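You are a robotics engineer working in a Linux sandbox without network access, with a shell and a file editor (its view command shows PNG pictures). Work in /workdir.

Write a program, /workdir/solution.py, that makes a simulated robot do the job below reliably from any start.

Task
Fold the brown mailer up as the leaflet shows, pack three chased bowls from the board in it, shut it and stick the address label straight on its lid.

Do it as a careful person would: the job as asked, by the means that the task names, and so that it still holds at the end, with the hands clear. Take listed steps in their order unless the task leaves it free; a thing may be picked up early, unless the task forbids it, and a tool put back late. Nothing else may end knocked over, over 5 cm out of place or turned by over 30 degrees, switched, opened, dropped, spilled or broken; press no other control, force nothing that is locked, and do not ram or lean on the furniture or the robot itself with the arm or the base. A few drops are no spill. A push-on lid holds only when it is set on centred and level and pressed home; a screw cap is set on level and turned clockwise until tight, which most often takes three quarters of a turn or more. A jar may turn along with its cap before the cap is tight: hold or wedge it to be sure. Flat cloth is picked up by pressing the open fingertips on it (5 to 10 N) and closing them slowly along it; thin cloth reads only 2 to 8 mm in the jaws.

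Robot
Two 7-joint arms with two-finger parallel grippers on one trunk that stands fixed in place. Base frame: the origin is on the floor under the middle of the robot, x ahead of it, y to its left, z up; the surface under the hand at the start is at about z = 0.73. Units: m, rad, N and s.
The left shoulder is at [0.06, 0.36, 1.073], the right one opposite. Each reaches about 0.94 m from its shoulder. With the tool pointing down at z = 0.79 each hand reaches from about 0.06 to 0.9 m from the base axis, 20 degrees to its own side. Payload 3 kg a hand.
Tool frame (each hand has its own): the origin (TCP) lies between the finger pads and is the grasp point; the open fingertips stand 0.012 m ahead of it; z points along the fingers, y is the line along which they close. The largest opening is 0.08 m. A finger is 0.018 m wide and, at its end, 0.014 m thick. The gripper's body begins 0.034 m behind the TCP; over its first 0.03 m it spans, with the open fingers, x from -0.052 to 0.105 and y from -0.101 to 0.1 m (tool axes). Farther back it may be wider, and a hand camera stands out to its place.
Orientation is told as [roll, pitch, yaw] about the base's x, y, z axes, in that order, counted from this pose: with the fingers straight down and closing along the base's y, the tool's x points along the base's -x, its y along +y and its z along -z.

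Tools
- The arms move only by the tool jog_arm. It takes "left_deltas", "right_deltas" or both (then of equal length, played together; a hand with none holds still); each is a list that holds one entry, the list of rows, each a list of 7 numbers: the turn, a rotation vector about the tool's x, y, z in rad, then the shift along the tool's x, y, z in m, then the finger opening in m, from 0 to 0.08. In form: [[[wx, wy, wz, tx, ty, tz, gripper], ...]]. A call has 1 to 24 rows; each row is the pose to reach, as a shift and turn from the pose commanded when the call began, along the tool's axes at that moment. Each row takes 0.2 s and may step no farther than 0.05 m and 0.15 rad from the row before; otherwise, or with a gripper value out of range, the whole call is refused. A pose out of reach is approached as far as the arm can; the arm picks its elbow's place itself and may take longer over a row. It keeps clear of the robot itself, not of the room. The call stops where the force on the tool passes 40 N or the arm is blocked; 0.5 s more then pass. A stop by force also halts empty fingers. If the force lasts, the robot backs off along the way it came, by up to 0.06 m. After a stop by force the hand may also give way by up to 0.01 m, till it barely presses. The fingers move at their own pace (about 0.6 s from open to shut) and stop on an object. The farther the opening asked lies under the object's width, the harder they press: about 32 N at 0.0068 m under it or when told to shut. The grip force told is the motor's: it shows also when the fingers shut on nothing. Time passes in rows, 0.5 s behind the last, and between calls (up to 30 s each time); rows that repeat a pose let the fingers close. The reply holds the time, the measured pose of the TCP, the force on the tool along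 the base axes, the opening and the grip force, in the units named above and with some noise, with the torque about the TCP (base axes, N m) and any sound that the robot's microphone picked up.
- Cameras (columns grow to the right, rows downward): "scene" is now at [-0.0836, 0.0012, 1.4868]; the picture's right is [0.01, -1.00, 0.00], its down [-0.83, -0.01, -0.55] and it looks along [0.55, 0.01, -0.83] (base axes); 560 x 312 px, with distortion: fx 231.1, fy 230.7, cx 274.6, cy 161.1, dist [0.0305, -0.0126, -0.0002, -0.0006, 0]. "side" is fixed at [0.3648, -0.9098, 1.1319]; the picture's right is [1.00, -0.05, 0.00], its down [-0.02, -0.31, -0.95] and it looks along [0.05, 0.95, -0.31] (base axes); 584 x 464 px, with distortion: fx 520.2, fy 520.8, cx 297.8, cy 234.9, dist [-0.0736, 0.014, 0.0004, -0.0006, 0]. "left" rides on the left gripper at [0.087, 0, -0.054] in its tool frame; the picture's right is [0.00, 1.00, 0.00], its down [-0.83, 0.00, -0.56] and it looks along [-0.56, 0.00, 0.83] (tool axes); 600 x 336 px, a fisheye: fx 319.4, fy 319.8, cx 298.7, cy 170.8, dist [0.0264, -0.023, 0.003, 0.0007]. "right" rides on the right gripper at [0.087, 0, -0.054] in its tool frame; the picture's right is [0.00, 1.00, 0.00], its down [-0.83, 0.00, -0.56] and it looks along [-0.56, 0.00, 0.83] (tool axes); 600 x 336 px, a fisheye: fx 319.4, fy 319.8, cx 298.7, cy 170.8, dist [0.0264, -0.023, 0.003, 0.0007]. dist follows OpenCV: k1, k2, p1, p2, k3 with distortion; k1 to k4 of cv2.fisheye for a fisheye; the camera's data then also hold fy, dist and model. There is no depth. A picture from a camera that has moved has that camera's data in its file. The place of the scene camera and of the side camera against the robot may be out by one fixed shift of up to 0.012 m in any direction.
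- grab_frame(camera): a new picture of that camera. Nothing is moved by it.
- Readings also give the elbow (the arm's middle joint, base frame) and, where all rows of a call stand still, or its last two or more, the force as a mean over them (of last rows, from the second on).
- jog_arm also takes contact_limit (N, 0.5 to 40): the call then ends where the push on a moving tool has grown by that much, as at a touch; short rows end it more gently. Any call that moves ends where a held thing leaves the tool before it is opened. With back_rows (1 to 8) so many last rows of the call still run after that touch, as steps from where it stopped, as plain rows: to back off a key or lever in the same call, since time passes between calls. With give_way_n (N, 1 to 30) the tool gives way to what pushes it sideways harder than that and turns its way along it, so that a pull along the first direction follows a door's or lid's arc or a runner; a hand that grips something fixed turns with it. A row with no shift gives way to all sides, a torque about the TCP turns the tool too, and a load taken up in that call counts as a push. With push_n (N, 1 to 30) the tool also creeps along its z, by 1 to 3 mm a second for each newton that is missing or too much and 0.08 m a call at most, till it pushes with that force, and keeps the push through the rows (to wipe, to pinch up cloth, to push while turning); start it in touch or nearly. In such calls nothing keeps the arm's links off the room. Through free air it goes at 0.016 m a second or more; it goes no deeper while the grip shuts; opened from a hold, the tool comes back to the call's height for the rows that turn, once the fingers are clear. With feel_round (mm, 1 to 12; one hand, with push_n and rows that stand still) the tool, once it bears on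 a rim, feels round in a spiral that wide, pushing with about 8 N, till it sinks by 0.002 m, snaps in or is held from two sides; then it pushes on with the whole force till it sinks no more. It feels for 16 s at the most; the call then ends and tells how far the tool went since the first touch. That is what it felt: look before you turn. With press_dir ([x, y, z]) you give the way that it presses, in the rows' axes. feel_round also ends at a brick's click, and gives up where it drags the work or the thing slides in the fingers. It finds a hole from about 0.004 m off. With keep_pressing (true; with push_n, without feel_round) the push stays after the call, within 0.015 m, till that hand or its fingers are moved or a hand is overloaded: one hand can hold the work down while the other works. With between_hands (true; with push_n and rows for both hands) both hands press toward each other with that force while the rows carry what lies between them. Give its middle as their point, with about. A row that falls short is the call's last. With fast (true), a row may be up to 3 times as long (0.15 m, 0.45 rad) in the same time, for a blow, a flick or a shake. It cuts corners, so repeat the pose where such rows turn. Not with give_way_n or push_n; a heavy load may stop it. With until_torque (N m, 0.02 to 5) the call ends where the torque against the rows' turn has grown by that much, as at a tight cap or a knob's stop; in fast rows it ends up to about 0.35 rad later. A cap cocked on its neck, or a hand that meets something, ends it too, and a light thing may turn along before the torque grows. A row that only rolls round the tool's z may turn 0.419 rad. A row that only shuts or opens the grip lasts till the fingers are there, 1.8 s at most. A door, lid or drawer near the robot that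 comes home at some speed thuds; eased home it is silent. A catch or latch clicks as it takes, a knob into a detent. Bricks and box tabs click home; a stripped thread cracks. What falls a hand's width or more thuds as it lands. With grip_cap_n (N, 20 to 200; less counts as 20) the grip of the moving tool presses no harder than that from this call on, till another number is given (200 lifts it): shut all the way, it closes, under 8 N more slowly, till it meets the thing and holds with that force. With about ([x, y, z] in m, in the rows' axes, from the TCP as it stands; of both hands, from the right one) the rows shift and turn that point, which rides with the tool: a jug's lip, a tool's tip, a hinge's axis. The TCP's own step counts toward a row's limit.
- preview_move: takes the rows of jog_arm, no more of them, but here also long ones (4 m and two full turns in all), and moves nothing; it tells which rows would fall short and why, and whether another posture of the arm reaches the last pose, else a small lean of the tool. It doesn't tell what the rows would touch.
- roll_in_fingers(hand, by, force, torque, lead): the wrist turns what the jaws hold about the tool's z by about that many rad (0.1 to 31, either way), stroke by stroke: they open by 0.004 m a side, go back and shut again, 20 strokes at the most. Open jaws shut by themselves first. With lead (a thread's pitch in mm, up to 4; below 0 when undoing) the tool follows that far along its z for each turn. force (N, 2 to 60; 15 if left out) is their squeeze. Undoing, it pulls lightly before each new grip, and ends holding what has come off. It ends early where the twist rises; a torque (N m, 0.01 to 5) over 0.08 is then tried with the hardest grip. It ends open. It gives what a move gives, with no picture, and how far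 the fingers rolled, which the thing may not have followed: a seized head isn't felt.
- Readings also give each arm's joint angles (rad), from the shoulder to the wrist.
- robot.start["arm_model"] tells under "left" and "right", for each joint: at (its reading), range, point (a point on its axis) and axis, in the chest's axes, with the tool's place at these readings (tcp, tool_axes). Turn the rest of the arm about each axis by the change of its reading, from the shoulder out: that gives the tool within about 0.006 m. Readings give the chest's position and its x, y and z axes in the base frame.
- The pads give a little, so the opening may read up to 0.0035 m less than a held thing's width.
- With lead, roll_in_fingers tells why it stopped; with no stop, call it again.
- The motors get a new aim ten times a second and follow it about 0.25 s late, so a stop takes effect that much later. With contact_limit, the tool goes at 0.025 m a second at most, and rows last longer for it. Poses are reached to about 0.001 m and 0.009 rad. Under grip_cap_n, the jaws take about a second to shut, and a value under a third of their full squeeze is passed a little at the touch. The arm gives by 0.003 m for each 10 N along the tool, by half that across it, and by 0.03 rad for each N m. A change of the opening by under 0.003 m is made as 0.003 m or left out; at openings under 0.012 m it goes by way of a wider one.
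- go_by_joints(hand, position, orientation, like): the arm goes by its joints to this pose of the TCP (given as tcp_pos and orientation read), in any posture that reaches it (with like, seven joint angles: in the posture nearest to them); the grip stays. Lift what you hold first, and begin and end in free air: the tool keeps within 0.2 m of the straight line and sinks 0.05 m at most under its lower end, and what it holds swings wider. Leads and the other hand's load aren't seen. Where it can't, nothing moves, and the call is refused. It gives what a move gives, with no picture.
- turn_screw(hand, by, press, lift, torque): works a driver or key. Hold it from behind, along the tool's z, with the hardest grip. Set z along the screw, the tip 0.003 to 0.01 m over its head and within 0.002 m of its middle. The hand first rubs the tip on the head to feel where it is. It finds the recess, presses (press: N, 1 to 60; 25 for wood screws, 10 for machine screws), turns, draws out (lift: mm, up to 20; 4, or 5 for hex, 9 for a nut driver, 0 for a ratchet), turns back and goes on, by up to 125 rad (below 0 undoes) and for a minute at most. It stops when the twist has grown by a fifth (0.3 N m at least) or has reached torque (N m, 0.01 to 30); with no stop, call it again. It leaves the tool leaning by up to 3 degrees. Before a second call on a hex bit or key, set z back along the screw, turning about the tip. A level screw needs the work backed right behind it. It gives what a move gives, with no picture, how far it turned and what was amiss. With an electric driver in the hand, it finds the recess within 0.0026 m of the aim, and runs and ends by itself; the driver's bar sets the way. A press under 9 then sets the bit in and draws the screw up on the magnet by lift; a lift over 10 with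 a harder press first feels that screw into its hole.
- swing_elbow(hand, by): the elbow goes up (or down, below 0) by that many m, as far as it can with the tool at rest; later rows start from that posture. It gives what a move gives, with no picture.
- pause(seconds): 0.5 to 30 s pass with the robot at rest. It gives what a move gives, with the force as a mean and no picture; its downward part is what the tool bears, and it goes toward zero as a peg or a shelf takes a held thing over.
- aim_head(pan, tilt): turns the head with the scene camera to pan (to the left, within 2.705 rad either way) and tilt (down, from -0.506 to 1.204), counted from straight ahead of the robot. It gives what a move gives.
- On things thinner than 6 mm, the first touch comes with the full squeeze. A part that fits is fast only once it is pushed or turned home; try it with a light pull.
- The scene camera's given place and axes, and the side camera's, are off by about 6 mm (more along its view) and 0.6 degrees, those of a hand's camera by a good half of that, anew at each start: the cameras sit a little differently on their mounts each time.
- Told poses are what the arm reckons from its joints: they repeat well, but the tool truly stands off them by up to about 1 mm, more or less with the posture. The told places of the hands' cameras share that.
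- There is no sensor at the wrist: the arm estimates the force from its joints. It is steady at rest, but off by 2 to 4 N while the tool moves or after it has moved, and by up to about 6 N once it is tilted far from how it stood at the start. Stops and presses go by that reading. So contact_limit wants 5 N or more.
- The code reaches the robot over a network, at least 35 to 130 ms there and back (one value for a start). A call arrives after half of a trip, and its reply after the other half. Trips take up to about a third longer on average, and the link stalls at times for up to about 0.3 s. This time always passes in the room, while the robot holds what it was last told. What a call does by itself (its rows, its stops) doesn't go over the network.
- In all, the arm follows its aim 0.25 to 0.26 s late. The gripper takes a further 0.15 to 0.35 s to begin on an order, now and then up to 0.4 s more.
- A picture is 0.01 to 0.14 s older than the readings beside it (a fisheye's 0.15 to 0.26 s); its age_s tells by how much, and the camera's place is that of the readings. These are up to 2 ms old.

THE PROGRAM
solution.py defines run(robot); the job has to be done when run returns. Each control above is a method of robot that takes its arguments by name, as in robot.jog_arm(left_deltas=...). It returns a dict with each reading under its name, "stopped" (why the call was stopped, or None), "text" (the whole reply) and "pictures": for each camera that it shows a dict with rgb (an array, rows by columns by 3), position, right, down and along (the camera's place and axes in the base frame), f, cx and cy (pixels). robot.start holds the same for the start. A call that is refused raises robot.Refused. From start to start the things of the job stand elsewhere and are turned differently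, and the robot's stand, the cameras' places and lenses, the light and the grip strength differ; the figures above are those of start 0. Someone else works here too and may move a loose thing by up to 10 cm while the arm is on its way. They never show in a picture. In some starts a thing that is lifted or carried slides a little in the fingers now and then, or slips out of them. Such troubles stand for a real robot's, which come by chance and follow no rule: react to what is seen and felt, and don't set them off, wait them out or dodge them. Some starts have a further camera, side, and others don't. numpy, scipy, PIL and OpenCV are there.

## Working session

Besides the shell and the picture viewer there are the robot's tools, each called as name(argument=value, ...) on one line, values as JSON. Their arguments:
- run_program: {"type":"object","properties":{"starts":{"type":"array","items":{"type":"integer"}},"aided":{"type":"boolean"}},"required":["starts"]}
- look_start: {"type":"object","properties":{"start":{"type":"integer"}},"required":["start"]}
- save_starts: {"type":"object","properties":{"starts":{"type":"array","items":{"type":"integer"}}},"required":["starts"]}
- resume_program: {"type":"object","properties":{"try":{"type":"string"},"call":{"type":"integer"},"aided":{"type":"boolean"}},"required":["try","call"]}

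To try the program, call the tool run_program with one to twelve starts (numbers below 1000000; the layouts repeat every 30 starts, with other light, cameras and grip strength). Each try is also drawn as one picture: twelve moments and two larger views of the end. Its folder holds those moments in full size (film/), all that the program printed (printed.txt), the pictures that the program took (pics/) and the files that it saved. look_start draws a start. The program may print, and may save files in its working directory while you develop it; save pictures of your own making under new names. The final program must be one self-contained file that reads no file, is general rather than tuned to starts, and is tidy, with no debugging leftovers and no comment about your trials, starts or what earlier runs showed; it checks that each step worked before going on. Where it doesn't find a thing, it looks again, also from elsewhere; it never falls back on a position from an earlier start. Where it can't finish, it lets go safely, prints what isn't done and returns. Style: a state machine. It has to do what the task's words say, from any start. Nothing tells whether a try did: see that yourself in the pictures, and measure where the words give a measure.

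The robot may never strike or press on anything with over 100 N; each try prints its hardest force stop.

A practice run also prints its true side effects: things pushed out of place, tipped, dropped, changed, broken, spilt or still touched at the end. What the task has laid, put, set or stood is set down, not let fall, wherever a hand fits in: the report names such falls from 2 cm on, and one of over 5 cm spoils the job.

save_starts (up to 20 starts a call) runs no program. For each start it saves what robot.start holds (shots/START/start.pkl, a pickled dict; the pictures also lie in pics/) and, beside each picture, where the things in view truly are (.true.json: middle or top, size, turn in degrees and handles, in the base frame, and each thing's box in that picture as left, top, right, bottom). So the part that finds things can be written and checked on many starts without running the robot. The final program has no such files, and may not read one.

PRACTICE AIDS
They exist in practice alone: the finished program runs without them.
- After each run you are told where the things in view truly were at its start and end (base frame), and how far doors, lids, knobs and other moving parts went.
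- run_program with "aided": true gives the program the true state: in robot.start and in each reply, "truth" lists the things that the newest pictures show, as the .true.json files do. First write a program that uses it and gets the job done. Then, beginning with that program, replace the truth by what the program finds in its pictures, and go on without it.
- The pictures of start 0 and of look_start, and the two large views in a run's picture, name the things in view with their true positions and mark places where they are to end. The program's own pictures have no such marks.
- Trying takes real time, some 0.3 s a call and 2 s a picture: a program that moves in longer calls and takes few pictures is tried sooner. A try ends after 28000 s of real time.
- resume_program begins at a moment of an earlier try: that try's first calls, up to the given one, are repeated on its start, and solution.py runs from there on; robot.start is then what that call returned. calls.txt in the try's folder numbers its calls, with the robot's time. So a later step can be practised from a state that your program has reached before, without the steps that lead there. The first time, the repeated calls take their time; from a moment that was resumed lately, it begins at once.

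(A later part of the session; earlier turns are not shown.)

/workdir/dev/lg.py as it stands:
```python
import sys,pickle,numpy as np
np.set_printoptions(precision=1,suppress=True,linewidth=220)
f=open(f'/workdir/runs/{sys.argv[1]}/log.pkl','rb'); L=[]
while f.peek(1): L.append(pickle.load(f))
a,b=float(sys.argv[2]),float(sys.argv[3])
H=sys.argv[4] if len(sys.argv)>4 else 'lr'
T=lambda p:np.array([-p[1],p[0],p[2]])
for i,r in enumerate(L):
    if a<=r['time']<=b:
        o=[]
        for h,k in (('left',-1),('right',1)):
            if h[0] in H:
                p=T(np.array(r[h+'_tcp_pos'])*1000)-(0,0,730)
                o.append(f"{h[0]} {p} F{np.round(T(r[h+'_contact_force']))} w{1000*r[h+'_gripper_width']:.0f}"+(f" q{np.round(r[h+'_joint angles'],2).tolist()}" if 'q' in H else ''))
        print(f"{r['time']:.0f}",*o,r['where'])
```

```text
truly, parts that move: brown mailer right front ear turns from 90 (shut) to 0 (open) degrees: -0 at the start, -46.7 to 145.9 on the way, 89.5 at the end; brown mailer right wall top turns from 90 (shut) to 0 (open) degrees: 0 at the start, 0 to 99.3 on the way, 85 at the end; brown mailer right outer wall turns from 90 (shut) to 0 (open) degrees: -0 at the start, -0 to 90.5 on the way, 89.5 at the end; brown mailer right inner wall turns from 90 (shut) to 0 (open) degrees: 0 at the start, 0 to 108.3 on the way, 94.2 at the end; brown mailer front wall turns from 90 (shut) to 0 (open) degrees: 0 at the start, -0.2 to 153.1 on the way, 89.4 at the end; brown mailer right back ear turns from 90 (shut) to 0 (open) degrees: 0 at the start, -32.8 to 136.9 on the way, 89.5 at the end; brown mailer back wall turns from 90 (shut) to 0 (open) degrees: -0 at the start, -0 to 149.5 on the way, 90.8 at the end; brown mailer left lid wing turns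 from 90 (shut) to 0 (open) degrees: 0 at the start, 0 to 151.4 on the way, 88.8 at the end

start 68: the program ran to its end; ended at 1061 s after 571 calls; force stops 0; side effects: none; picture: runs/113_start68/film.png
truly, at the start (base frame, m): brown mailer middle [0.427, 0.066, 0.731], turned -107.0 degrees; chased bowl middle [0.65, 0.338, 0.751], turned -101.0 degrees; brown mailer inside top [0.431, 0.065, 0.733], turned -107.0 degrees; chased bowl middle [0.463, 0.373, 0.751], turned -101.0 degrees; chased bowl middle [0.556, 0.355, 0.751], turned -101.0 degrees; address label middle [0.435, -0.381, 0.805], turned -69.0 degrees; brown mailer left inner wall middle [0.482, 0.247, 0.731], turned to 0.0 degrees (shut 90.0, open 0.0); board middle [0.556, 0.355, 0.735], turned -101.0 degrees; brown mailer left front ear middle [0.383, 0.211, 0.731], turned to -0.0 degrees (shut 90.0, open 0.0); brown mailer left wall top middle [0.474, 0.219, 0.731], turned to 0.0 degrees (shut 90.0, open 0.0); brown mailer tuck flap middle [0.666, -0.007, 0.731], turned to -0.0 degrees (shut 90.0, open 0.0); brown mailer right lid wing middle [0.558, -0.09, 0.731], turned to 0.0 degrees (shut 90.0, open 0.0); brown mailer left outer wall middle [0.465, 0.19, 0.731], turned to -0.0 degrees (shut 90.0, open 0.0); brown mailer lid middle [0.589, 0.016, 0.731], turned to -0.0 degrees (shut 90.0, open 0.0); brown mailer right back ear middle [0.471, -0.079, 0.731], turned to 0.0 degrees (shut 90.0, open 0.0); brown mailer left back ear middle [0.544, 0.162, 0.731], turned to 0.0 degrees (shut 90.0, open 0.0)
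truly, at the end (base frame, m): brown mailer middle [0.515, -0.002, 0.731], turned -90.0 degrees; chased bowl middle [0.54, -0.049, 0.744], turned -87.0 degrees; brown mailer inside top [0.519, -0.002, 0.733], turned -90.0 degrees; chased bowl middle [0.542, 0.05, 0.744], turned -116.0 degrees; chased bowl middle [0.507, -0.001, 0.744], turned -102.0 degrees; address label middle [0.515, -0.025, 0.784], turned -91.0 degrees; brown mailer left wall top middle [0.515, 0.098, 0.785], turned to 86.8 degrees (shut 90.0, open 0.0); brown mailer right wall top middle [0.514, -0.102, 0.785], turned to 88.4 degrees (shut 90.0, open 0.0); brown mailer left front ear middle [0.482, 0.098, 0.757], turned to 89.5 degrees (shut 90.0, open 0.0); brown mailer right front ear middle [0.481, -0.102, 0.757], turned to 89.5 degrees (shut 90.0, open 0.0); brown mailer left lid wing middle [0.515, 0.09, 0.763], turned to 88.8 degrees (shut 90.0, open 0.0); brown mailer right lid wing middle [0.514, -0.094, 0.763], turned to 88.9 degrees (shut 90.0, open 0.0); brown mailer left outer wall middle [0.516, 0.102, 0.758], turned to 89.5 degrees (shut 90.0, open 0.0); brown mailer right outer wall middle [0.514, -0.105, 0.758], turned to 89.5 degrees (shut 90.0, open 0.0); brown mailer left inner wall middle [0.515, 0.094, 0.759], turned to 92.4 degrees (shut 90.0, open 0.0); brown mailer right inner wall middle [0.514, -0.098, 0.759], turned to 90.9 degrees (shut 90.0, open 0.0)
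truly, parts that move: brown mailer left inner wall turns from 90 (shut) to 0 (open) degrees: 0 at the start, 0 to 109.5 on the way, 92.4 at the end; brown mailer left front ear turns from 90 (shut) to 0 (open) degrees: -0 at the start, -51.2 to 145.6 on the way, 89.5 at the end; brown mailer left wall top turns from 90 (shut) to 0 (open) degrees: 0 at the start, -0.1 to 99.1 on the way, 86.8 at the end; brown mailer tuck flap turns from 90 (shut) to 0 (open) degrees: -0 at the start, -0.5 to 125.1 on the way, 88 at the end; brown mailer right lid wing turns from 90 (shut) to 0 (open) degrees: 0 at the start, 0 to 153.2 on the way, 88.9 at the end; brown mailer left outer wall turns from 90 (shut) to 0 (open) degrees: -0 at the start, -0 to 90.5 on the way, 89.5 at the end; brown mailer lid turns from 90 (shut) to 0 (open) degrees: -0 at the start, -1.4 to 91.5 on the way, 91.5 at the end; brown mailer right back ear turns from 90 (shut) to 0 (open) degrees: 0 at the start, -31.4 to 134.9 on the way, 89.5 at the end

start 69: the program ran to its end; ended at 307 s after 160 calls; force stops 1, the hardest at 148 N; side effects: parcel on the floor; parcel flap is still touched; picture: runs/113_start69/film.png
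truly, at the start (base frame, m): brown mailer middle [0.589, -0.006, 0.731], turned -111.0 degrees; chased bowl middle [0.603, 0.317, 0.751], turned -102.0 degrees; brown mailer inside top [0.593, -0.007, 0.733], turned -111.0 degrees; chased bowl middle [0.789, 0.279, 0.751], turned -102.0 degrees; chased bowl middle [0.696, 0.298, 0.751], turned -102.0 degrees; address label middle [0.67, -0.384, 0.805], turned -113.0 degrees; brown mailer right back ear middle [0.623, -0.153, 0.731], turned to 0.0 degrees (shut 90.0, open 0.0); brown mailer right inner wall middle [0.522, -0.182, 0.731], turned to 0.0 degrees (shut 90.0, open 0.0); brown mailer right wall top middle [0.532, -0.155, 0.731], turned to 0.0 degrees (shut 90.0, open 0.0); brown mailer right lid wing middle [0.709, -0.171, 0.731], turned to 0.0 degrees (shut 90.0, open 0.0); brown mailer right outer wall middle [0.543, -0.127, 0.731], turned to -0.0 degrees (shut 90.0, open 0.0); label feeder middle [0.71, -0.401, 0.767], turned -113.0 degrees; brown mailer right front ear middle [0.465, -0.093, 0.731], turned to -0.0 degrees (shut 90.0, open 0.0); brown mailer back wall middle [0.669, -0.036, 0.731], turned to -0.0 degrees (shut 90.0, open 0.0); brown mailer lid middle [0.747, -0.066, 0.731], turned to -0.0 degrees (shut 90.0, open 0.0); brown mailer left front ear middle [0.555, 0.142, 0.731], turned to -0.0 degrees (shut 90.0, open 0.0)
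truly, at the end (base frame, m): brown mailer middle [0.317, 0.157, 0.066], turned -51.0 degrees; chased bowl middle [0.603, 0.317, 0.751], turned -102.0 degrees; brown mailer inside top [0.316, 0.157, 0.07], turned -51.0 degrees; chased bowl middle [0.789, 0.279, 0.751], turned -102.0 degrees; chased bowl middle [0.696, 0.298, 0.751], turned -102.0 degrees; address label middle [0.67, -0.384, 0.805], turned -113.0 degrees; board middle [0.696, 0.298, 0.735], turned -102.0 degrees; label feeder middle [0.71, -0.401, 0.767], turned -113.0 degrees
truly, parts that move: brown mailer right back ear turns from 90 (shut) to 0 (open) degrees: 0 at the start, -29.6 to 0.3 on the way, -29.6 at the end; brown mailer right inner wall turns from 90 (shut) to 0 (open) degrees: 0 at the start, 0 to 0 on the way, -0 at the end; brown mailer right wall top turns from 90 (shut) to 0 (open) degrees: 0 at the start, 0 to 0 on the way, 0 at the end; brown mailer right lid wing turns from 90 (shut) to 0 (open) degrees: 0 at the start, 0 to 0.6 on the way, 0.5 at the end; brown mailer right outer wall turns from 90 (shut) to 0 (open) degrees: -0 at the start, -0 to 0.5 on the way, 0.4 at the end; brown mailer right front ear turns from 90 (shut) to 0 (open) degrees: -0 at the start, -58.7 to -0 on the way, -29.2 at the end; brown mailer back wall turns from 90 (shut) to 0 (open) degrees: -0 at the start, -0 to 148.7 on the way, 86.7 at the end; brown mailer lid turns from 90 (shut) to 0 (open) degrees: -0 at the start, -0 to 9.7 on the way, 0.4 at the end

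start 72: the program ran to its end; ended at 1054 s after 553 calls; force stops 1, the hardest at 40 N; side effects: none; picture: runs/113_start72/film.png
truly, at the start (base frame, m): brown mailer middle [0.571, 0.064, 0.731], turned -93.0 degrees; chased bowl middle [0.545, 0.367, 0.751], turned -65.0 degrees; brown mailer inside top [0.575, 0.063, 0.733], turned -93.0 degrees; chased bowl middle [0.717, 0.448, 0.751], turned -65.0 degrees; chased bowl middle [0.631, 0.407, 0.751], turned -65.0 degrees; address label middle [0.573, -0.291, 0.805], turned -74.0 degrees; brown mailer right front ear middle [0.48, -0.058, 0.731], turned to -0.0 degrees (shut 90.0, open 0.0); brown mailer right outer wall middle [0.564, -0.066, 0.731], turned to -0.0 degrees (shut 90.0, open 0.0); brown mailer right wall top middle [0.562, -0.096, 0.731], turned to 0.0 degrees (shut 90.0, open 0.0); brown mailer right inner wall middle [0.561, -0.125, 0.731], turned to 0.0 degrees (shut 90.0, open 0.0); brown mailer front wall middle [0.486, 0.068, 0.731], turned to 0.0 degrees (shut 90.0, open 0.0); brown mailer right back ear middle [0.648, -0.066, 0.731], turned to 0.0 degrees (shut 90.0, open 0.0); brown mailer back wall middle [0.656, 0.059, 0.731], turned to -0.0 degrees (shut 90.0, open 0.0); label feeder middle [0.614, -0.279, 0.767], turned -74.0 degrees; brown mailer left front ear middle [0.493, 0.194, 0.731], turned to -0.0 degrees (shut 90.0, open 0.0); brown mailer left inner wall middle [0.581, 0.253, 0.731], turned to 0.0 degrees (shut 90.0, open 0.0)
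truly, at the end (base frame, m): brown mailer middle [0.507, 0.011, 0.731], turned -89.0 degrees; chased bowl middle [0.532, -0.033, 0.744], turned -53.0 degrees; brown mailer inside top [0.511, 0.011, 0.733], turned -89.0 degrees; chased bowl middle [0.534, 0.058, 0.744], turned -72.0 degrees; chased bowl middle [0.498, 0.014, 0.744], turned -65.0 degrees; address label middle [0.504, -0.013, 0.784], turned -90.0 degrees; brown mailer left wall top middle [0.507, 0.112, 0.785], turned to 82.8 degrees (shut 90.0, open 0.0); brown mailer right wall top middle [0.508, -0.089, 0.785], turned to 88.5 degrees (shut 90.0, open 0.0); brown mailer left front ear middle [0.473, 0.111, 0.757], turned to 89.5 degrees (shut 90.0, open 0.0); brown mailer right front ear middle [0.475, -0.089, 0.757], turned to 89.5 degrees (shut 90.0, open 0.0); brown mailer left lid wing middle [0.507, 0.104, 0.763], turned to 88.8 degrees (shut 90.0, open 0.0); brown mailer right lid wing middle [0.508, -0.081, 0.763], turned to 89.1 degrees (shut 90.0, open 0.0); brown mailer left outer wall middle [0.506, 0.115, 0.758], turned to 89.5 degrees (shut 90.0, open 0.0); brown mailer left inner wall middle [0.507, 0.108, 0.759], turned to 96.4 degrees (shut 90.0, open 0.0); brown mailer right outer wall middle [0.508, -0.092, 0.758], turned to 89.5 degrees (shut 90.0, open 0.0); brown mailer right inner wall middle [0.508, -0.085, 0.759], turned to 90.7 degrees (shut 90.0, open 0.0)
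truly, parts that move: brown mailer right front ear turns from 90 (shut) to 0 (open) degrees: -0 at the start, -53.7 to 144.7 on the way, 89.5 at the end; brown mailer right outer wall turns from 90 (shut) to 0 (open) degrees: -0 at the start, -0 to 90.5 on the way, 89.5 at the end; brown mailer right wall top turns from 90 (shut) to 0 (open) degrees: 0 at the start, 0 to 99.1 on the way, 88.5 at the end; brown mailer right inner wall turns from 90 (shut) to 0 (open) degrees: 0 at the start, 0 to 107.3 on the way, 90.7 at the end; brown mailer front wall turns from 90 (shut) to 0 (open) degrees: 0 at the start, -0.1 to 155 on the way, 89.4 at the end; brown mailer right back ear turns from 90 (shut) to 0 (open) degrees: 0 at the start, -31.7 to 136.8 on the way, 89.5 at the end; brown mailer back wall turns from 90 (shut) to 0 (open) degrees: -0 at the start, -0 to 149.2 on the way, 90.8 at the end; brown mailer left front ear turns from 90 (shut) to 0 (open) degrees: -0 at the start, -53.7 to 144.9 on the way, 89.5 at the end

start 75: the program ran to its end; ended at 1085 s after 590 calls; force stops 0; side effects: none; picture: runs/113_start75/film.png
truly, at the start (base frame, m): brown mailer middle [0.551, 0.034, 0.731], turned -16.0 degrees; chased bowl middle [0.608, 0.445, 0.751], turned -65.0 degrees; brown mailer inside top [0.552, 0.038, 0.733], turned -16.0 degrees; chased bowl middle [0.436, 0.364, 0.751], turned -65.0 degrees; chased bowl middle [0.522, 0.405, 0.751], turned -65.0 degrees; address label middle [0.48, -0.279, 0.805], turned -93.0 degrees; brown mailer front wall middle [0.527, -0.048, 0.731], turned to 0.0 degrees (shut 90.0, open 0.0); brown mailer right front ear middle [0.648, -0.082, 0.731], turned to -0.0 degrees (shut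 90.0, open 0.0); brown mailer left front ear middle [0.406, -0.012, 0.731], turned to -0.0 degrees (shut 90.0, open 0.0); brown mailer right outer wall middle [0.676, -0.002, 0.731], turned to -0.0 degrees (shut 90.0, open 0.0); brown mailer right wall top middle [0.704, -0.01, 0.731], turned to 0.0 degrees (shut 90.0, open 0.0); label feeder middle [0.523, -0.281, 0.767], turned -93.0 degrees; brown mailer left outer wall middle [0.426, 0.07, 0.731], turned to -0.0 degrees (shut 90.0, open 0.0); brown mailer back wall middle [0.574, 0.116, 0.731], turned to -0.0 degrees (shut 90.0, open 0.0); brown mailer right inner wall middle [0.732, -0.018, 0.731], turned to 0.0 degrees (shut 90.0, open 0.0); brown mailer left wall top middle [0.397, 0.078, 0.731], turned to 0.0 degrees (shut 90.0, open 0.0)
truly, at the end (base frame, m): brown mailer middle [0.505, 0.027, 0.731], turned -88.0 degrees; chased bowl middle [0.531, -0.016, 0.744], turned -56.0 degrees; brown mailer inside top [0.509, 0.027, 0.733], turned -88.0 degrees; chased bowl middle [0.495, 0.029, 0.744], turned -86.0 degrees; chased bowl middle [0.53, 0.081, 0.744], turned -79.0 degrees; address label middle [0.502, 0.004, 0.784], turned -88.0 degrees; brown mailer left wall top middle [0.502, 0.127, 0.785], turned to 85.1 degrees (shut 90.0, open 0.0); brown mailer right wall top middle [0.508, -0.073, 0.785], turned to 88.1 degrees (shut 90.0, open 0.0); brown mailer left front ear middle [0.469, 0.126, 0.757], turned to 89.5 degrees (shut 90.0, open 0.0); brown mailer right front ear middle [0.475, -0.074, 0.757], turned to 89.5 degrees (shut 90.0, open 0.0); brown mailer left lid wing middle [0.502, 0.119, 0.763], turned to 88.8 degrees (shut 90.0, open 0.0); brown mailer left outer wall middle [0.502,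 0.131, 0.758], turned to 89.5 degrees (shut 90.0, open 0.0); brown mailer right lid wing middle [0.508, -0.065, 0.763], turned to 88.8 degrees (shut 90.0, open 0.0); brown mailer left inner wall middle [0.502, 0.123, 0.759], turned to 94.1 degrees (shut 90.0, open 0.0); brown mailer right outer wall middle [0.509, -0.076, 0.758], turned to 89.5 degrees (shut 90.0, open 0.0); brown mailer right inner wall middle [0.508, -0.069, 0.759], turned to 91.1 degrees (shut 90.0, open 0.0)
truly, parts that move: brown mailer front wall turns from 90 (shut) to 0 (open) degrees: 0 at the start, 0 to 155 on the way, 89.4 at the end; brown mailer right front ear turns from 90 (shut) to 0 (open) degrees: -0 at the start, -53.5 to 144.5 on the way, 89.5 at the end; brown mailer left front ear turns from 90 (shut) to 0 (open) degrees: -0 at the start, -53.5 to 143.1 on the way, 89.5 at the end; brown mailer right outer wall turns from 90 (shut) to 0 (open) degrees: -0 at the start, -0 to 90.5 on the way, 89.5 at the end; brown mailer right wall top turns from 90 (shut) to 0 (open) degrees: 0 at the start, 0 to 99.3 on the way, 88.1 at the end; brown mailer left outer wall turns from 90 (shut) to 0 (open) degrees: -0 at the start, -0 to 90.5 on the way, 89.5 at the end; brown mailer back wall turns from 90 (shut) to 0 (open) degrees: -0 at the start, -0 to 150.3 on the way, 90.8 at the end; brown mailer right inner wall turns from 90 (shut) to 0 (open) degrees: 0 at the start, 0 to 105.8 on the way, 91.1 at the end

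start 77: the program ran to its end; ended at 1038 s after 570 calls; force stops 0; side effects: none; picture: runs/113_start77/film.png
truly, at the start (base frame, m): brown mailer middle [0.433, -0.021, 0.731], turned -110.0 degrees; chased bowl middle [0.594, 0.413, 0.751], turned -77.0 degrees; brown mailer inside top [0.437, -0.023, 0.733], turned -110.0 degrees; chased bowl middle [0.502, 0.392, 0.751], turned -77.0 degrees; chased bowl middle [0.409, 0.37, 0.751], turned -77.0 degrees; address label middle [0.486, -0.314, 0.805], turned -103.0 degrees; brown mailer right lid wing middle [0.555, -0.185, 0.731], turned to 0.0 degrees (shut 90.0, open 0.0); brown mailer right back ear middle [0.468, -0.169, 0.731], turned to 0.0 degrees (shut 90.0, open 0.0); brown mailer lid middle [0.592, -0.081, 0.731], turned to -0.0 degrees (shut 90.0, open 0.0); brown mailer back wall middle [0.514, -0.051, 0.731], turned to -0.0 degrees (shut 90.0, open 0.0); label feeder middle [0.528, -0.324, 0.767], turned -103.0 degrees; brown mailer right outer wall middle [0.388, -0.143, 0.731], turned to -0.0 degrees (shut 90.0, open 0.0); brown mailer tuck flap middle [0.667, -0.109, 0.731], turned to -0.0 degrees (shut 90.0, open 0.0); brown mailer right wall top middle [0.377, -0.171, 0.731], turned to 0.0 degrees (shut 90.0, open 0.0); brown mailer right inner wall middle [0.367, -0.199, 0.731], turned to 0.0 degrees (shut 90.0, open 0.0); brown mailer left lid wing middle [0.633, 0.023, 0.731], turned to 0.0 degrees (shut 90.0, open 0.0)
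truly, at the end (base frame, m): brown mailer middle [0.507, -0.002, 0.731], turned -89.0 degrees; chased bowl middle [0.532, -0.051, 0.744], turned -63.0 degrees; brown mailer inside top [0.511, -0.002, 0.733], turned -89.0 degrees; chased bowl middle [0.532, 0.048, 0.744], turned -88.0 degrees; chased bowl middle [0.498, -0.001, 0.744], turned -75.0 degrees; address label middle [0.504, -0.026, 0.784], turned -89.0 degrees; brown mailer left wall top middle [0.505, 0.098, 0.785], turned to 85.4 degrees (shut 90.0, open 0.0); brown mailer right wall top middle [0.509, -0.103, 0.785], turned to 88.5 degrees (shut 90.0, open 0.0); brown mailer left front ear middle [0.471, 0.097, 0.757], turned to 89.5 degrees (shut 90.0, open 0.0); brown mailer right front ear middle [0.476, -0.103, 0.757], turned to 89.5 degrees (shut 90.0, open 0.0); brown mailer left lid wing middle [0.505, 0.09, 0.763], turned to 88.8 degrees (shut 90.0, open 0.0); brown mailer left outer wall middle [0.505, 0.101, 0.758], turned to 89.5 degrees (shut 90.0, open 0.0); brown mailer left inner wall middle [0.505, 0.094, 0.759], turned to 93.8 degrees (shut 90.0, open 0.0); brown mailer right lid wing middle [0.509, -0.095, 0.763], turned to 89.6 degrees (shut 90.0, open 0.0); brown mailer right outer wall middle [0.509, -0.106, 0.758], turned to 89.5 degrees (shut 90.0, open 0.0); brown mailer right inner wall middle [0.509, -0.099, 0.759], turned to 90.8 degrees (shut 90.0, open 0.0)
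truly, parts that move: brown mailer right lid wing turns from 90 (shut) to 0 (open) degrees: 0 at the start, -0.1 to 155 on the way, 89.6 at the end; brown mailer right back ear turns from 90 (shut) to 0 (open) degrees: 0 at the start, -38.4 to 135.1 on the way, 89.5 at the end; brown mailer lid turns from 90 (shut) to 0 (open) degrees: -0 at the start, -1 to 91.5 on the way, 91.5 at the end; brown mailer back wall turns from 90 (shut) to 0 (open) degrees: -0 at the start, -0 to 151 on the way, 90.8 at the end; brown mailer right outer wall turns from 90 (shut) to 0 (open) degrees: -0 at the start, -0 to 90.5 on the way, 89.5 at the end; brown mailer tuck flap turns from 90 (shut) to 0 (open) degrees: -0 at the start, -1.8 to 127.8 on the way, 88 at the end; brown mailer right wall top turns from 90 (shut) to 0 (open) degrees: 0 at the start, 0 to 99.2 on the way, 88.5 at the end; brown mailer right inner wall turns from 90 (shut) to 0 (open) degrees: 0 at the start, 0 to 108.2 on the way, 90.8 at the end

start 81: the program ran to its end; ended at 958 s after 513 calls; force stops 0; side effects: none; picture: runs/113_start81/film.png
truly, at the start (base frame, m): brown mailer middle [0.616, 0.131, 0.731], turned -79.0 degrees; chased bowl middle [0.662, 0.46, 0.751], turned -77.0 degrees; brown mailer inside top [0.62, 0.131, 0.733], turned -79.0 degrees; chased bowl middle [0.755, 0.482, 0.751], turned -77.0 degrees; chased bowl middle [0.847, 0.503, 0.751], turned -77.0 degrees; address label middle [0.7, -0.219, 0.805], turned -83.0 degrees; brown mailer right front ear middle [0.558, -0.009, 0.731], turned to -0.0 degrees (shut 90.0, open 0.0); brown mailer right wall top middle [0.647, -0.026, 0.731], turned to 0.0 degrees (shut 90.0, open 0.0); brown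 mailer right inner wall middle [0.653, -0.055, 0.731], turned to 0.0 degrees (shut 90.0, open 0.0); brown mailer right outer wall middle [0.641, 0.003, 0.731], turned to -0.0 degrees (shut 90.0, open 0.0); brown mailer front wall middle [0.532, 0.114, 0.731], turned to 0.0 degrees (shut 90.0, open 0.0); brown mailer right back ear middle [0.723, 0.024, 0.731], turned to 0.0 degrees (shut 90.0, open 0.0); label feeder middle [0.743, -0.214, 0.767], turned -83.0 degrees; brown mailer left front ear middle [0.509, 0.238, 0.731], turned to -0.0 degrees (shut 90.0, open 0.0); brown mailer back wall middle [0.7, 0.147, 0.731], turned to -0.0 degrees (shut 90.0, open 0.0)
truly, at the end (base frame, m): brown mailer middle [0.584, 0.059, 0.731], turned -89.0 degrees; chased bowl middle [0.609, 0.011, 0.744], turned -64.0 degrees; brown mailer inside top [0.588, 0.06, 0.733], turned -89.0 degrees; chased bowl middle [0.61, 0.104, 0.744], turned -91.0 degrees; chased bowl middle [0.575, 0.058, 0.744], turned -75.0 degrees; address label middle [0.7, -0.219, 0.805], turned -83.0 degrees; brown mailer left lid wing middle [0.585, 0.152, 0.813], turned to 89.0 degrees (shut 90.0, open 0.0); brown mailer right lid wing middle [0.587, -0.033, 0.813], turned to 88.9 degrees (shut 90.0, open 0.0); brown mailer tuck flap middle [0.54, 0.059, 0.854], turned to 74.0 degrees (shut 90.0, open 0.0); brown mailer left wall top middle [0.582, 0.16, 0.785], turned to 85.9 degrees (shut 90.0, open 0.0); brown mailer right wall top middle [0.585, -0.041, 0.785], turned to 88.0 degrees (shut 90.0, open 0.0); brown mailer left front ear middle [0.549, 0.159, 0.757], turned to 89.5 degrees (shut 90.0, open 0.0); brown mailer right front ear middle [0.552, -0.041, 0.757], turned to 89.5 degrees (shut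 90.0, open 0.0); brown mailer left outer wall middle [0.582, 0.163, 0.758], turned to 89.5 degrees (shut 90.0, open 0.0); brown mailer right outer wall middle [0.585, -0.044, 0.758], turned to 89.5 degrees (shut 90.0, open 0.0); brown mailer left inner wall middle [0.582, 0.156, 0.759], turned to 93.3 degrees (shut 90.0, open 0.0)
truly, parts that move: brown mailer right front ear turns from 90 (shut) to 0 (open) degrees: -0 at the start, -61.2 to 146.2 on the way, 89.5 at the end; brown mailer right wall top turns from 90 (shut) to 0 (open) degrees: 0 at the start, 0 to 99.2 on the way, 88 at the end; brown mailer right inner wall turns from 90 (shut) to 0 (open) degrees: 0 at the start, 0 to 107.8 on the way, 91.2 at the end; brown mailer right outer wall turns from 90 (shut) to 0 (open) degrees: -0 at the start, -0 to 90.5 on the way, 89.5 at the end; brown mailer front wall turns from 90 (shut) to 0 (open) degrees: 0 at the start, -0.1 to 157.4 on the way, 89.6 at the end; brown mailer right back ear turns from 90 (shut) to 0 (open) degrees: 0 at the start, -30.2 to 135.3 on the way, 89.5 at the end; brown mailer left front ear turns from 90 (shut) to 0 (open) degrees: -0 at the start, -61.2 to 145.7 on the way, 89.5 at the end; brown mailer back wall turns from 90 (shut) to 0 (open) degrees: -0 at the start, -0 to 148.8 on the way, 91.1 at the end

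start 82: the program ran to its end; ended at 1040 s after 538 calls; force stops 0; side effects: none; picture: runs/113_start82/film.png
truly, at the start (base frame, m): brown mailer middle [0.599, 0.075, 0.731], turned -140.0 degrees; chased bowl middle [0.724, 0.391, 0.751], turned -86.0 degrees; brown mailer inside top [0.601, 0.072, 0.733], turned -140.0 degrees; chased bowl middle [0.629, 0.385, 0.751], turned -86.0 degrees; chased bowl middle [0.534, 0.379, 0.751], turned -86.0 degrees; address label middle [0.613, -0.339, 0.805], turned -126.0 degrees; brown mailer right lid wing middle [0.623, -0.128, 0.731], turned to 0.0 degrees (shut 90.0, open 0.0); board middle [0.629, 0.385, 0.735], turned -86.0 degrees; brown mailer lid middle [0.708, -0.055, 0.731], turned to -0.0 degrees (shut 90.0, open 0.0); brown mailer right back ear middle [0.556, -0.071, 0.731], turned to 0.0 degrees (shut 90.0, open 0.0); brown mailer tuck flap middle [0.759, -0.117, 0.731], turned to -0.0 degrees (shut 90.0, open 0.0); brown mailer back wall middle [0.654, 0.009, 0.731], turned to -0.0 degrees (shut 90.0, open 0.0); label feeder middle [0.648, -0.364, 0.767], turned -126.0 degrees; brown mailer right outer wall middle [0.499, -0.009, 0.731], turned to -0.0 degrees (shut 90.0, open 0.0); brown mailer right wall top middle [0.476, -0.028, 0.731], turned to 0.0 degrees (shut 90.0, open 0.0); brown mailer left lid wing middle [0.794, 0.015, 0.731], turned to 0.0 degrees (shut 90.0, open 0.0)
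truly, at the end (base frame, m): brown mailer middle [0.515, -0.001, 0.731], turned -89.0 degrees; chased bowl middle [0.541, -0.052, 0.744], turned -73.0 degrees; brown mailer inside top [0.519, -0.001, 0.733], turned -89.0 degrees; chased bowl middle [0.542, 0.044, 0.744], turned -99.0 degrees; chased bowl middle [0.504, 0.001, 0.744], turned -85.0 degrees; address label middle [0.507, -0.025, 0.784], turned -89.0 degrees; brown mailer left wall top middle [0.512, 0.099, 0.785], turned to 89.5 degrees (shut 90.0, open 0.0); brown mailer right wall top middle [0.517, -0.101, 0.785], turned to 89.0 degrees (shut 90.0, open 0.0); brown mailer left front ear middle [0.479, 0.098, 0.757], turned to 89.5 degrees (shut 90.0, open 0.0); brown mailer right front ear middle [0.483, -0.102, 0.757], turned to 89.5 degrees (shut 90.0, open 0.0); brown mailer left lid wing middle [0.513, 0.091, 0.763], turned to 88.8 degrees (shut 90.0, open 0.0); brown mailer left outer wall middle [0.512, 0.103, 0.758], turned to 89.5 degrees (shut 90.0, open 0.0); brown mailer right lid wing middle [0.516, -0.093, 0.763], turned to 88.8 degrees (shut 90.0, open 0.0); brown mailer left inner wall middle [0.512, 0.095, 0.759], turned to 89.7 degrees (shut 90.0, open 0.0); brown mailer right outer wall middle [0.517, -0.104, 0.758], turned to 89.5 degrees (shut 90.0, open 0.0); brown mailer right inner wall middle [0.517, -0.097, 0.759], turned to 90.3 degrees (shut 90.0, open 0.0)
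truly, parts that move: brown mailer right lid wing turns from 90 (shut) to 0 (open) degrees: 0 at the start, -0.4 to 153.2 on the way, 88.8 at the end; brown mailer lid turns from 90 (shut) to 0 (open) degrees: -0 at the start, -1.6 to 91.5 on the way, 91.5 at the end; brown mailer right back ear turns from 90 (shut) to 0 (open) degrees: 0 at the start, -32.4 to 137 on the way, 89.5 at the end; brown mailer tuck flap turns from 90 (shut) to 0 (open) degrees: -0 at the start, -0.8 to 129.2 on the way, 88 at the end; brown mailer back wall turns from 90 (shut) to 0 (open) degrees: -0 at the start, -0 to 149.4 on the way, 90.8 at the end; brown mailer right outer wall turns from 90 (shut) to 0 (open) degrees: -0 at the start, -0 to 90.5 on the way, 89.5 at the end; brown mailer right wall top turns from 90 (shut) to 0 (open) degrees: 0 at the start, 0 to 99.2 on the way, 89 at the end; brown mailer left lid wing turns from 90 (shut) to 0 (open) degrees: 0 at the start, 0 to 154.4 on the way, 88.8 at the end

start 85: the program ran to its end; ended at 1077 s after 558 calls; force stops 0; side effects: none; picture: runs/113_start85/film.png
truly, at the start (base frame, m): brown mailer middle [0.497, 0.009, 0.731], turned -113.0 degrees; chased bowl middle [0.642, 0.38, 0.751], turned -65.0 degrees; brown mailer inside top [0.501, 0.008, 0.733], turned -113.0 degrees; chased bowl middle [0.47, 0.301, 0.751], turned -65.0 degrees; chased bowl middle [0.556, 0.34, 0.751], turned -65.0 degrees; address label middle [0.44, -0.308, 0.805], turned -113.0 degrees; brown mailer right lid wing middle [0.612, -0.159, 0.731], turned to 0.0 degrees (shut 90.0, open 0.0); brown mailer right back ear middle [0.526, -0.139, 0.731], turned to 0.0 degrees (shut 90.0, open 0.0); brown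 mailer lid middle [0.653, -0.056, 0.731], turned to -0.0 degrees (shut 90.0, open 0.0); brown mailer tuck flap middle [0.727, -0.087, 0.731], turned to -0.0 degrees (shut 90.0, open 0.0); brown mailer back wall middle [0.576, -0.024, 0.731], turned to -0.0 degrees (shut 90.0, open 0.0); label feeder middle [0.48, -0.325, 0.767], turned -113.0 degrees; brown mailer right outer wall middle [0.447, -0.111, 0.731], turned to -0.0 degrees (shut 90.0, open 0.0); brown mailer right wall top middle [0.435, -0.138, 0.731], turned to 0.0 degrees (shut 90.0, open 0.0); brown mailer right inner wall middle [0.424, -0.165, 0.731], turned to 0.0 degrees (shut 90.0, open 0.0); brown mailer left lid wing middle [0.698, 0.046, 0.731], turned to 0.0 degrees (shut 90.0, open 0.0)
truly, at the end (base frame, m): brown mailer middle [0.511, -0.006, 0.731], turned -91.0 degrees; chased bowl middle [0.535, -0.051, 0.744], turned -55.0 degrees; brown mailer inside top [0.515, -0.006, 0.733], turned -91.0 degrees; chased bowl middle [0.539, 0.048, 0.744], turned -82.0 degrees; chased bowl middle [0.501, -0.003, 0.744], turned -67.0 degrees; address label middle [0.511, -0.029, 0.784], turned -91.0 degrees; brown mailer right wall top middle [0.51, -0.106, 0.785], turned to 88.6 degrees (shut 90.0, open 0.0); brown mailer left wall top middle [0.513, 0.094, 0.785], turned to 81.4 degrees (shut 90.0, open 0.0); brown mailer left front ear middle [0.48, 0.095, 0.757], turned to 89.5 degrees (shut 90.0, open 0.0); brown mailer right front ear middle [0.476, -0.105, 0.757], turned to 89.5 degrees (shut 90.0, open 0.0); brown mailer right lid wing middle [0.51, -0.098, 0.763], turned to 88.8 degrees (shut 90.0, open 0.0); brown mailer left lid wing middle [0.513, 0.086, 0.763], turned to 88.8 degrees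 (shut 90.0, open 0.0); brown mailer right outer wall middle [0.51, -0.109, 0.758], turned to 89.5 degrees (shut 90.0, open 0.0); brown mailer left outer wall middle [0.513, 0.098, 0.758], turned to 89.5 degrees (shut 90.0, open 0.0); brown mailer left inner wall middle [0.513, 0.091, 0.759], turned to 97.7 degrees (shut 90.0, open 0.0); brown mailer right inner wall middle [0.51, -0.102, 0.759], turned to 90.6 degrees (shut 90.0, open 0.0)
truly, parts that move: brown mailer right lid wing turns from 90 (shut) to 0 (open) degrees: 0 at the start, 0 to 150.6 on the way, 88.8 at the end; brown mailer right back ear turns from 90 (shut) to 0 (open) degrees: 0 at the start, -29.2 to 135.5 on the way, 89.5 at the end; brown mailer lid turns from 90 (shut) to 0 (open) degrees: -0 at the start, -1.4 to 91.5 on the way, 91.5 at the end; brown mailer tuck flap turns from 90 (shut) to 0 (open) degrees: -0 at the start, -1.1 to 127.2 on the way, 88 at the end; brown mailer back wall turns from 90 (shut) to 0 (open) degrees: -0 at the start, -0 to 148.5 on the way, 90.8 at the end; brown mailer right outer wall turns from 90 (shut) to 0 (open) degrees: -0 at the start, -0 to 90.5 on the way, 89.5 at the end; brown mailer right wall top turns from 90 (shut) to 0 (open) degrees: 0 at the start, 0 to 99.1 on the way, 88.6 at the end; brown mailer right inner wall turns from 90 (shut) to 0 (open) degrees: 0 at the start, 0 to 104.7 on the way, 90.6 at the end

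start 87: the program ran to its end; ended at 1059 s after 573 calls; force stops 0; side effects: none; picture: runs/113_start87/film.png
truly, at the start (base frame, m): brown mailer middle [0.498, -0.054, 0.731], turned -84.0 degrees; chased bowl middle [0.589, 0.278, 0.751], turned -113.0 degrees; brown mailer inside top [0.502, -0.054, 0.733], turned -84.0 degrees; chased bowl middle [0.501, 0.315, 0.751], turned -113.0 degrees; chased bowl middle [0.413, 0.351, 0.751], turned -113.0 degrees; address label middle [0.483, -0.337, 0.805], turned -84.0 degrees; board middle [0.501, 0.315, 0.735], turned -113.0 degrees; brown mailer left inner wall middle [0.477, 0.134, 0.731], turned to 0.0 degrees (shut 90.0, open 0.0); brown mailer right lid wing middle [0.681, -0.145, 0.731], turned to 0.0 degrees (shut 90.0, open 0.0); brown mailer left wall top middle [0.48, 0.105, 0.731], turned to 0.0 degrees (shut 90.0, open 0.0); brown mailer right back ear middle [0.596, -0.17, 0.731], turned to 0.0 degrees (shut 90.0, open 0.0); brown mailer left back ear middle [0.568, 0.08, 0.731], turned to 0.0 degrees (shut 90.0, open 0.0); brown mailer lid middle [0.667, -0.035, 0.731], turned to -0.0 degrees (shut 90.0, open 0.0); brown mailer left outer wall middle [0.484, 0.075, 0.731], turned to -0.0 degrees (shut 90.0, open 0.0); brown mailer tuck flap middle [0.747, -0.026, 0.731], turned to -0.0 degrees (shut 90.0, open 0.0); brown mailer back wall middle [0.584, -0.044, 0.731], turned to -0.0 degrees (shut 90.0, open 0.0)
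truly, at the end (base frame, m): brown mailer middle [0.513, -0.008, 0.731], turned -89.0 degrees; chased bowl middle [0.538, -0.056, 0.744], turned -97.0 degrees; brown mailer inside top [0.517, -0.008, 0.733], turned -89.0 degrees; chased bowl middle [0.54, 0.04, 0.744], turned -121.0 degrees; chased bowl middle [0.503, -0.007, 0.744], turned -112.0 degrees; address label middle [0.509, -0.033, 0.784], turned -89.0 degrees; brown mailer left wall top middle [0.512, 0.092, 0.785], turned to 83.9 degrees (shut 90.0, open 0.0); brown mailer right wall top middle [0.515, -0.109, 0.785], turned to 88.7 degrees (shut 90.0, open 0.0); brown mailer left front ear middle [0.479, 0.091, 0.757], turned to 89.5 degrees (shut 90.0, open 0.0); brown mailer right front ear middle [0.481, -0.109, 0.757], turned to 89.5 degrees (shut 90.0, open 0.0); brown mailer left lid wing middle [0.512, 0.084, 0.763], turned to 88.8 degrees (shut 90.0, open 0.0); brown mailer left outer wall middle [0.512, 0.095, 0.758], turned to 89.5 degrees (shut 90.0, open 0.0); brown mailer right lid wing middle [0.514, -0.101, 0.763], turned to 88.8 degrees (shut 90.0, open 0.0); brown mailer left inner wall middle [0.512, 0.088, 0.759], turned to 95.3 degrees (shut 90.0, open 0.0); brown mailer right outer wall middle [0.515, -0.112, 0.758], turned to 89.5 degrees (shut 90.0, open 0.0); brown mailer right inner wall middle [0.515, -0.105, 0.759], turned to 90.5 degrees (shut 90.0, open 0.0)
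truly, parts that move: brown mailer left inner wall turns from 90 (shut) to 0 (open) degrees: 0 at the start, 0 to 110.8 on the way, 95.3 at the end; brown mailer right lid wing turns from 90 (shut) to 0 (open) degrees: 0 at the start, 0 to 152.5 on the way, 88.8 at the end; brown mailer left wall top turns from 90 (shut) to 0 (open) degrees: 0 at the start, -0.1 to 99.3 on the way, 83.9 at the end; brown mailer right back ear turns from 90 (shut) to 0 (open) degrees: 0 at the start, -35 to 137.4 on the way, 89.5 at the end; brown mailer left back ear turns from 90 (shut) to 0 (open) degrees: 0 at the start, -35 to 130.8 on the way, 89.5 at the end; brown mailer lid turns from 90 (shut) to 0 (open) degrees: -0 at the start, -1.6 to 91.5 on the way, 91.5 at the end; brown mailer left outer wall turns from 90 (shut) to 0 (open) degrees: -0 at the start, -0.1 to 90.5 on the way, 89.5 at the end; brown mailer tuck flap turns from 90 (shut) to 0 (open) degrees: -0 at the start, -1.3 to 127.7 on the way, 88 at the end
```

```bash
cd /workdir; dev/o 113_start69 190 | cut -c1-220; python3 dev/lg.py 113_start69 245 307 | cut -c1-170
```

```text
find the things, attempt 1
   stock M=[  6.  589.1] y-21 edge 463 mailer e-0,0,-0 board e0,1,0  label e1,-1,1 [-2.3  2.5  9. ] [-1.5 -0.6 -2.8]
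   <9 t34> M=6,589,-21 d=-0,0,-0 e=-0,0,-0 q1.5
lift the front wall, attempt 1
   <11 t57> M=-2,552,-1 d=-2,2,-1 e=-0,0,-1 q1.4
   <12 t96> M=11,559,0 d=13,7,1 e=-0,1,-1 q1.5 F=81(80) LFE=0(0) RFE=0(0)
crease the front wall, attempt 1
   <13 t102> M=20,534,-1 d=1,-4,-1 e=-1,1,-0 q1.3
   <15 t139> M=20,539,-2 d=0,5,-0 e=-0,2,-1 q1.3 F=92(93) LFE=-29(-29) RFE=-30(-29)
start the back crease, attempt 1
   <17 t186> M=14,508,-0 d=2,0,-0 e=0,0,-0 q1.4 F=90(89) B=22
lift the back wall, attempt 1
   <19 t227> M=13,513,3 d=-2,5,3 e=1,-0,-0 q1.3 B=46
crease the back wall, attempt 1
   !! stopped in row 1 (left hand): the force on the tool passed its limit at 148 N 
   !! heard: thud, thud t=267 push_back_over:16
   <21 t273> M=-1,526,-0 d=-13,14,-3 e=254,63,-39 q0.5 F=91 B=15
crease the back wall, attempt 2
Trouble: the front wall is not in the fingers
   <23 t290> M=1,526,-0 d=2,0,0 e=254,63,-39 q0.6 F=94 B=16
crease the back wall, attempt 3
Trouble: the front wall is not in the fingers
   <25 t307> M=8,526,-0 d=7,-0,0 e=260,59,-39 q0.6 F=94 B=16
Not done: crease the back wall; fold the left ears in; raise the left side; roll the left side in; fold the right ears in; raise the right side; roll the right side in; pack the bowls; fold 
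246 l [-184.9  503.3   15.2] F[-3. -6. 18.] w50 r [ 35.2 455.  157.2] F[1. 4. 1.] w0 push_back_over:9<succeeds:2
249 l [-184.9  503.3   15.2] F[-3. -6. 19.] w50 r [ 30.1 556.4  43.8] F[-0.  2.  5.] w0 push_back_over:10<succeeds:2
251 l [-184.8  503.3   15.2] F[-3. -5. 18.] w50 r [ 30.7 549.7  38.9] F[ 4.  6. 22.] w0 push_back_over:11<succeeds:2
257 l [-184.8  503.4   15.2] F[-3. -5. 18.] w50 r [ 30.9 546.3  34.2] F[ 3.  2. 14.] w0 push_back_over:12<succeeds:2
262 l [-184.4  503.5   15.2] F[-1. -3. 17.] w50 r [ 50.1 624.8 206.9] F[ 1. -0.  2.] w0 push_back_over:13<succeeds:2
263 l [-184.6  503.7   15.7] F[-1. -2.  1.] w50 r [ 50.  625.  207.1] F[-0. -0.  1.] w0 push_back_over:15<succeeds:2
264 l [-183.8  504.2   15.3] F[-1. -2.  2.] w50 r [ 51.1 624.9 207. ] F[-1. -0.  1.] w0 push_back_over:15<succeeds:2
265 l [-183.9  504.2   18.2] F[-1. -2.  0.] w50 r [ 51.  624.8 207. ] F[-1. -0.  1.] w0 push_back_over:15<succeeds:2
267 l [-184.8  503.7  117.4] F[ 1. -2. -0.] w50 r [ 50.7 635.2 266.8] F[ 0.  1. -2.] w0 push_back_over:16<succeeds:2
268 l [-184.6  503.9  116.9] F[ 0. -1.  1.] w50 r [210.7 552.4 272.3] F[ 0. -1.  1.] w0 push_back_over:17<succeeds:2
270 l [-184.4  503.5  117.1] F[ 0. -2.  0.] w50 r [172.8 402.7 247.1] F[-0. -0.  1.] w0 look:5<succeeds:2
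272 l [-147.5  402.4  247.3] F[ 1. -1. -1.] w50 r [172.2 402.6 246.7] F[ 0. -0.  0.] w0 look:5<succeeds:2
273 l [-147.4  402.7  247. ] F[ 1. -2. -0.] w50 r [172.3 402.8 246.7] F[1. 0. 0.] w0 look:6<succeeds:2
280 l [-89.8 465.5 115.2] F[ 0. -0.  2.] w50 r [172.4 402.9 246.6] F[ 1.  1. -0.] w0 pinch_front:2<move_to:2
282 l [-71.5 466.4  42. ] F[ 1. -0.  2.] w30 r [172.3 402.8 246.7] F[-0.  1. -0.] w0 pinch_front:3<move_to:2
283 l [-71.1 466.   41.8] F[1. 0. 2.] w0 r [172.3 402.8 246.6] F[-0.  1. -0.] w0 close_on:1<pinch_front:4
286 l [-83.8 465.6 235.5] F[-1. -1.  1.] w0 r [172.3 402.8 246.6] F[0. 1. 0.] w0 lift:6<succeeds:2
287 l [-83.7 465.5 235.4] F[-1. -1.  1.] w0 r [159.4 416.4 246.7] F[ 2.  1. -0.] w0 look:5<succeeds:2
289 l [-160.8  416.1  246.7] F[ 0. -1.  0.] w0 r [159.3 416.4 246.6] F[-0. -0.  2.] w0 look:5<succeeds:2
290 l [-160.5  416.1  246.6] F[ 0. -0.  0.] w0 r [159.3 416.4 246.6] F[-0. -0.  2.] w0 look:6<succeeds:2
297 l [-88.3 465.7 114.8] F[-0.  0.  3.] w0 r [159.5 416.5 246.6] F[-0.  0.  1.] w0 pinch_front:2<move_to:2
298 l [-69.  465.7  42.8] F[ 0. -1.  3.] w30 r [159.4 416.3 246.6] F[0. 0. 1.] w0 pinch_front:3<move_to:2
300 l [-69.3 465.9  42.6] F[ 0. -1.  3.] w0 r [159.4 416.4 246.6] F[0. 0. 0.] w0 close_on:1<pinch_front:4
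303 l [-83.2 465.8 235.2] F[ 1. -0. -2.] w0 r [159.4 416.5 246.5] F[1. 1. 0.] w0 lift:6<succeeds:2
304 l [-83.2 465.7 234.9] F[ 1. -0. -2.] w0 r [160.9 416.4 246.9] F[ 0. -1. -0.] w0 look:5<succeeds:2
306 l [-159.6  416.2  246.6] F[1. 0. 3.] w0 r [160.7 416.3 246.8] F[ 0. -1.  0.] w0 look:5<succeeds:2
```

```bash
cd /workdir; dev/o 113_start81 190 | sed -n '/fold the tuck/,$p' | cut -c1-260; for r in runs/113*; do echo "$(basename $r): $(grep -c 'attempt [23]' $r/out.txt) retries; $(grep Trouble $r/out.txt | cut -c1-80 | tr '\n' ';') $(grep -o ' T=[0-9]*([-0-9]*)' $r/out.txt | head -2 | tr -d '\n') $(grep 'passed its' $r/out.txt | sed 's/.*t=//' | tr '\n' ' ')"; done; python3 dev/lat.py 113
```

```text
fold the tuck flap, attempt 1
   <49 t735> M=-58,584,-0 d=-0,3,-0 e=2,3,-0 q1.1 L=0(-0) T=31(32)
   <50 t754> M=-58,583,-0 d=-0,-1,-0 e=2,3,-0 q1.2 L=2(0) T=74(74)
   <52 t765> M=-59,582,0 d=-1,-1,0 e=1,2,0 q0.9
fold the left wing, attempt 1
   <54 t804> M=-59,584,-0 d=1,2,-1 e=0,2,-0 q1.0 LW=86(90)
fold the right wing, attempt 1
   <56 t843> M=-58,584,-0 d=1,0,0 e=1,1,-0 q1.1 RW=88(89)
bend the lid forward, attempt 1
   <58 t870> M=-59,589,-0 d=-1,5,0 e=1,-0,-0 q1.2 L=46
shut the lid, attempt 1
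   gap (14, 'fork', 'body') t=886 shut:14
   !! right hand out of reach, approached as far as the arm can: row 4 (row 4: the arm would meet the other arm; short by 0.01 m and 0.0 t=886 shut:14
Trouble: out of reach, approached as far as the arm can: row 4 (row 4: the arm would meet the other arm; short by 0.01 m and 0.0 rad)
   <60 t900> M=-59,587,0 d=-0,-2,0 e=1,1,0 q1.3 L=46
shut the lid, attempt 2
   gap (12, 'fork', 'body') t=915 shut:14
   !! right hand out of reach, approached as far as the arm can: row 4 (row 4: the arm would meet the other arm; short by 0.009 m and 0. t=915 shut:14
Trouble: out of reach, approached as far as the arm can: row 4 (row 4: the arm would meet the other arm; short by 0.009 m and 0.0 rad)
   <62 t929> M=-59,586,0 d=-0,-1,0 e=1,1,0 q1.3 L=46
shut the lid, attempt 3
   gap (13, 'fork', 'body') t=944 shut:14
   !! right hand out of reach, approached as far as the arm can: row 4 (row 4: the arm would meet the other arm; short by 0.007 m and 0. t=944 shut:14
Trouble: out of reach, approached as far as the arm can: row 4 (row 4: the arm would meet the other arm; short by 0.007 m and 0.0 rad)
   <64 t958> M=-59,584,1 d=0,-1,1 e=0,0,-0 q1.3 L=46
Not done: shut the lid; stick the label on
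113_start62: 0 retries;   T=30(31) T=72(75) 
113_start65: 0 retries;   T=34(31) T=75(75) 
113_start67: 0 retries;   T=34(30) T=74(73) 
113_start68: 0 retries;   T=34(30) T=74(73) 
113_start69: 2 retries; Trouble: the front wall is not in the fingers;Trouble: the front wall is not in the fingers;  263 push_back_over:15<succeeds:2 
113_start72: 0 retries;   T=30(30) T=75(73) 50 slide:9<bring_to_edge:10 
113_start75: 1 retries; Trouble: what was held has slipped out of the fingers;  T=30(32) T=74(75) 
113_start77: 0 retries;   T=30(30) T=74(74) 
113_start81: 2 retries; Trouble: out of reach, approached as far as the arm can: row 4 (row 4: the arm w;Trouble: out of reach, approached as far as the arm can: row 4 (row 4: the arm w;Trouble: out of reach, approached as far as the arm can: row 4 (row 4: the arm w;  T=31(32) T=74(74) 
113_start82: 0 retries;   T=29(31) T=74(75) 
113_start85: 0 retries;   T=31(30) T=74(74) 
113_start87: 0 retries;   T=29(30) T=74(74) Traceback (most recent call last):
  File "/workdir/dev/lat.py", line 21, in <module>
    sq=[r for r in g if r['where'].startswith('roll_side')][-1]
       ~~~~~~~~~~~~~~~~~~~~~~~~~~~~~~~~~~~~~~~~~~~~~~~~~~~~^^^^
IndexError: list index out of range
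```

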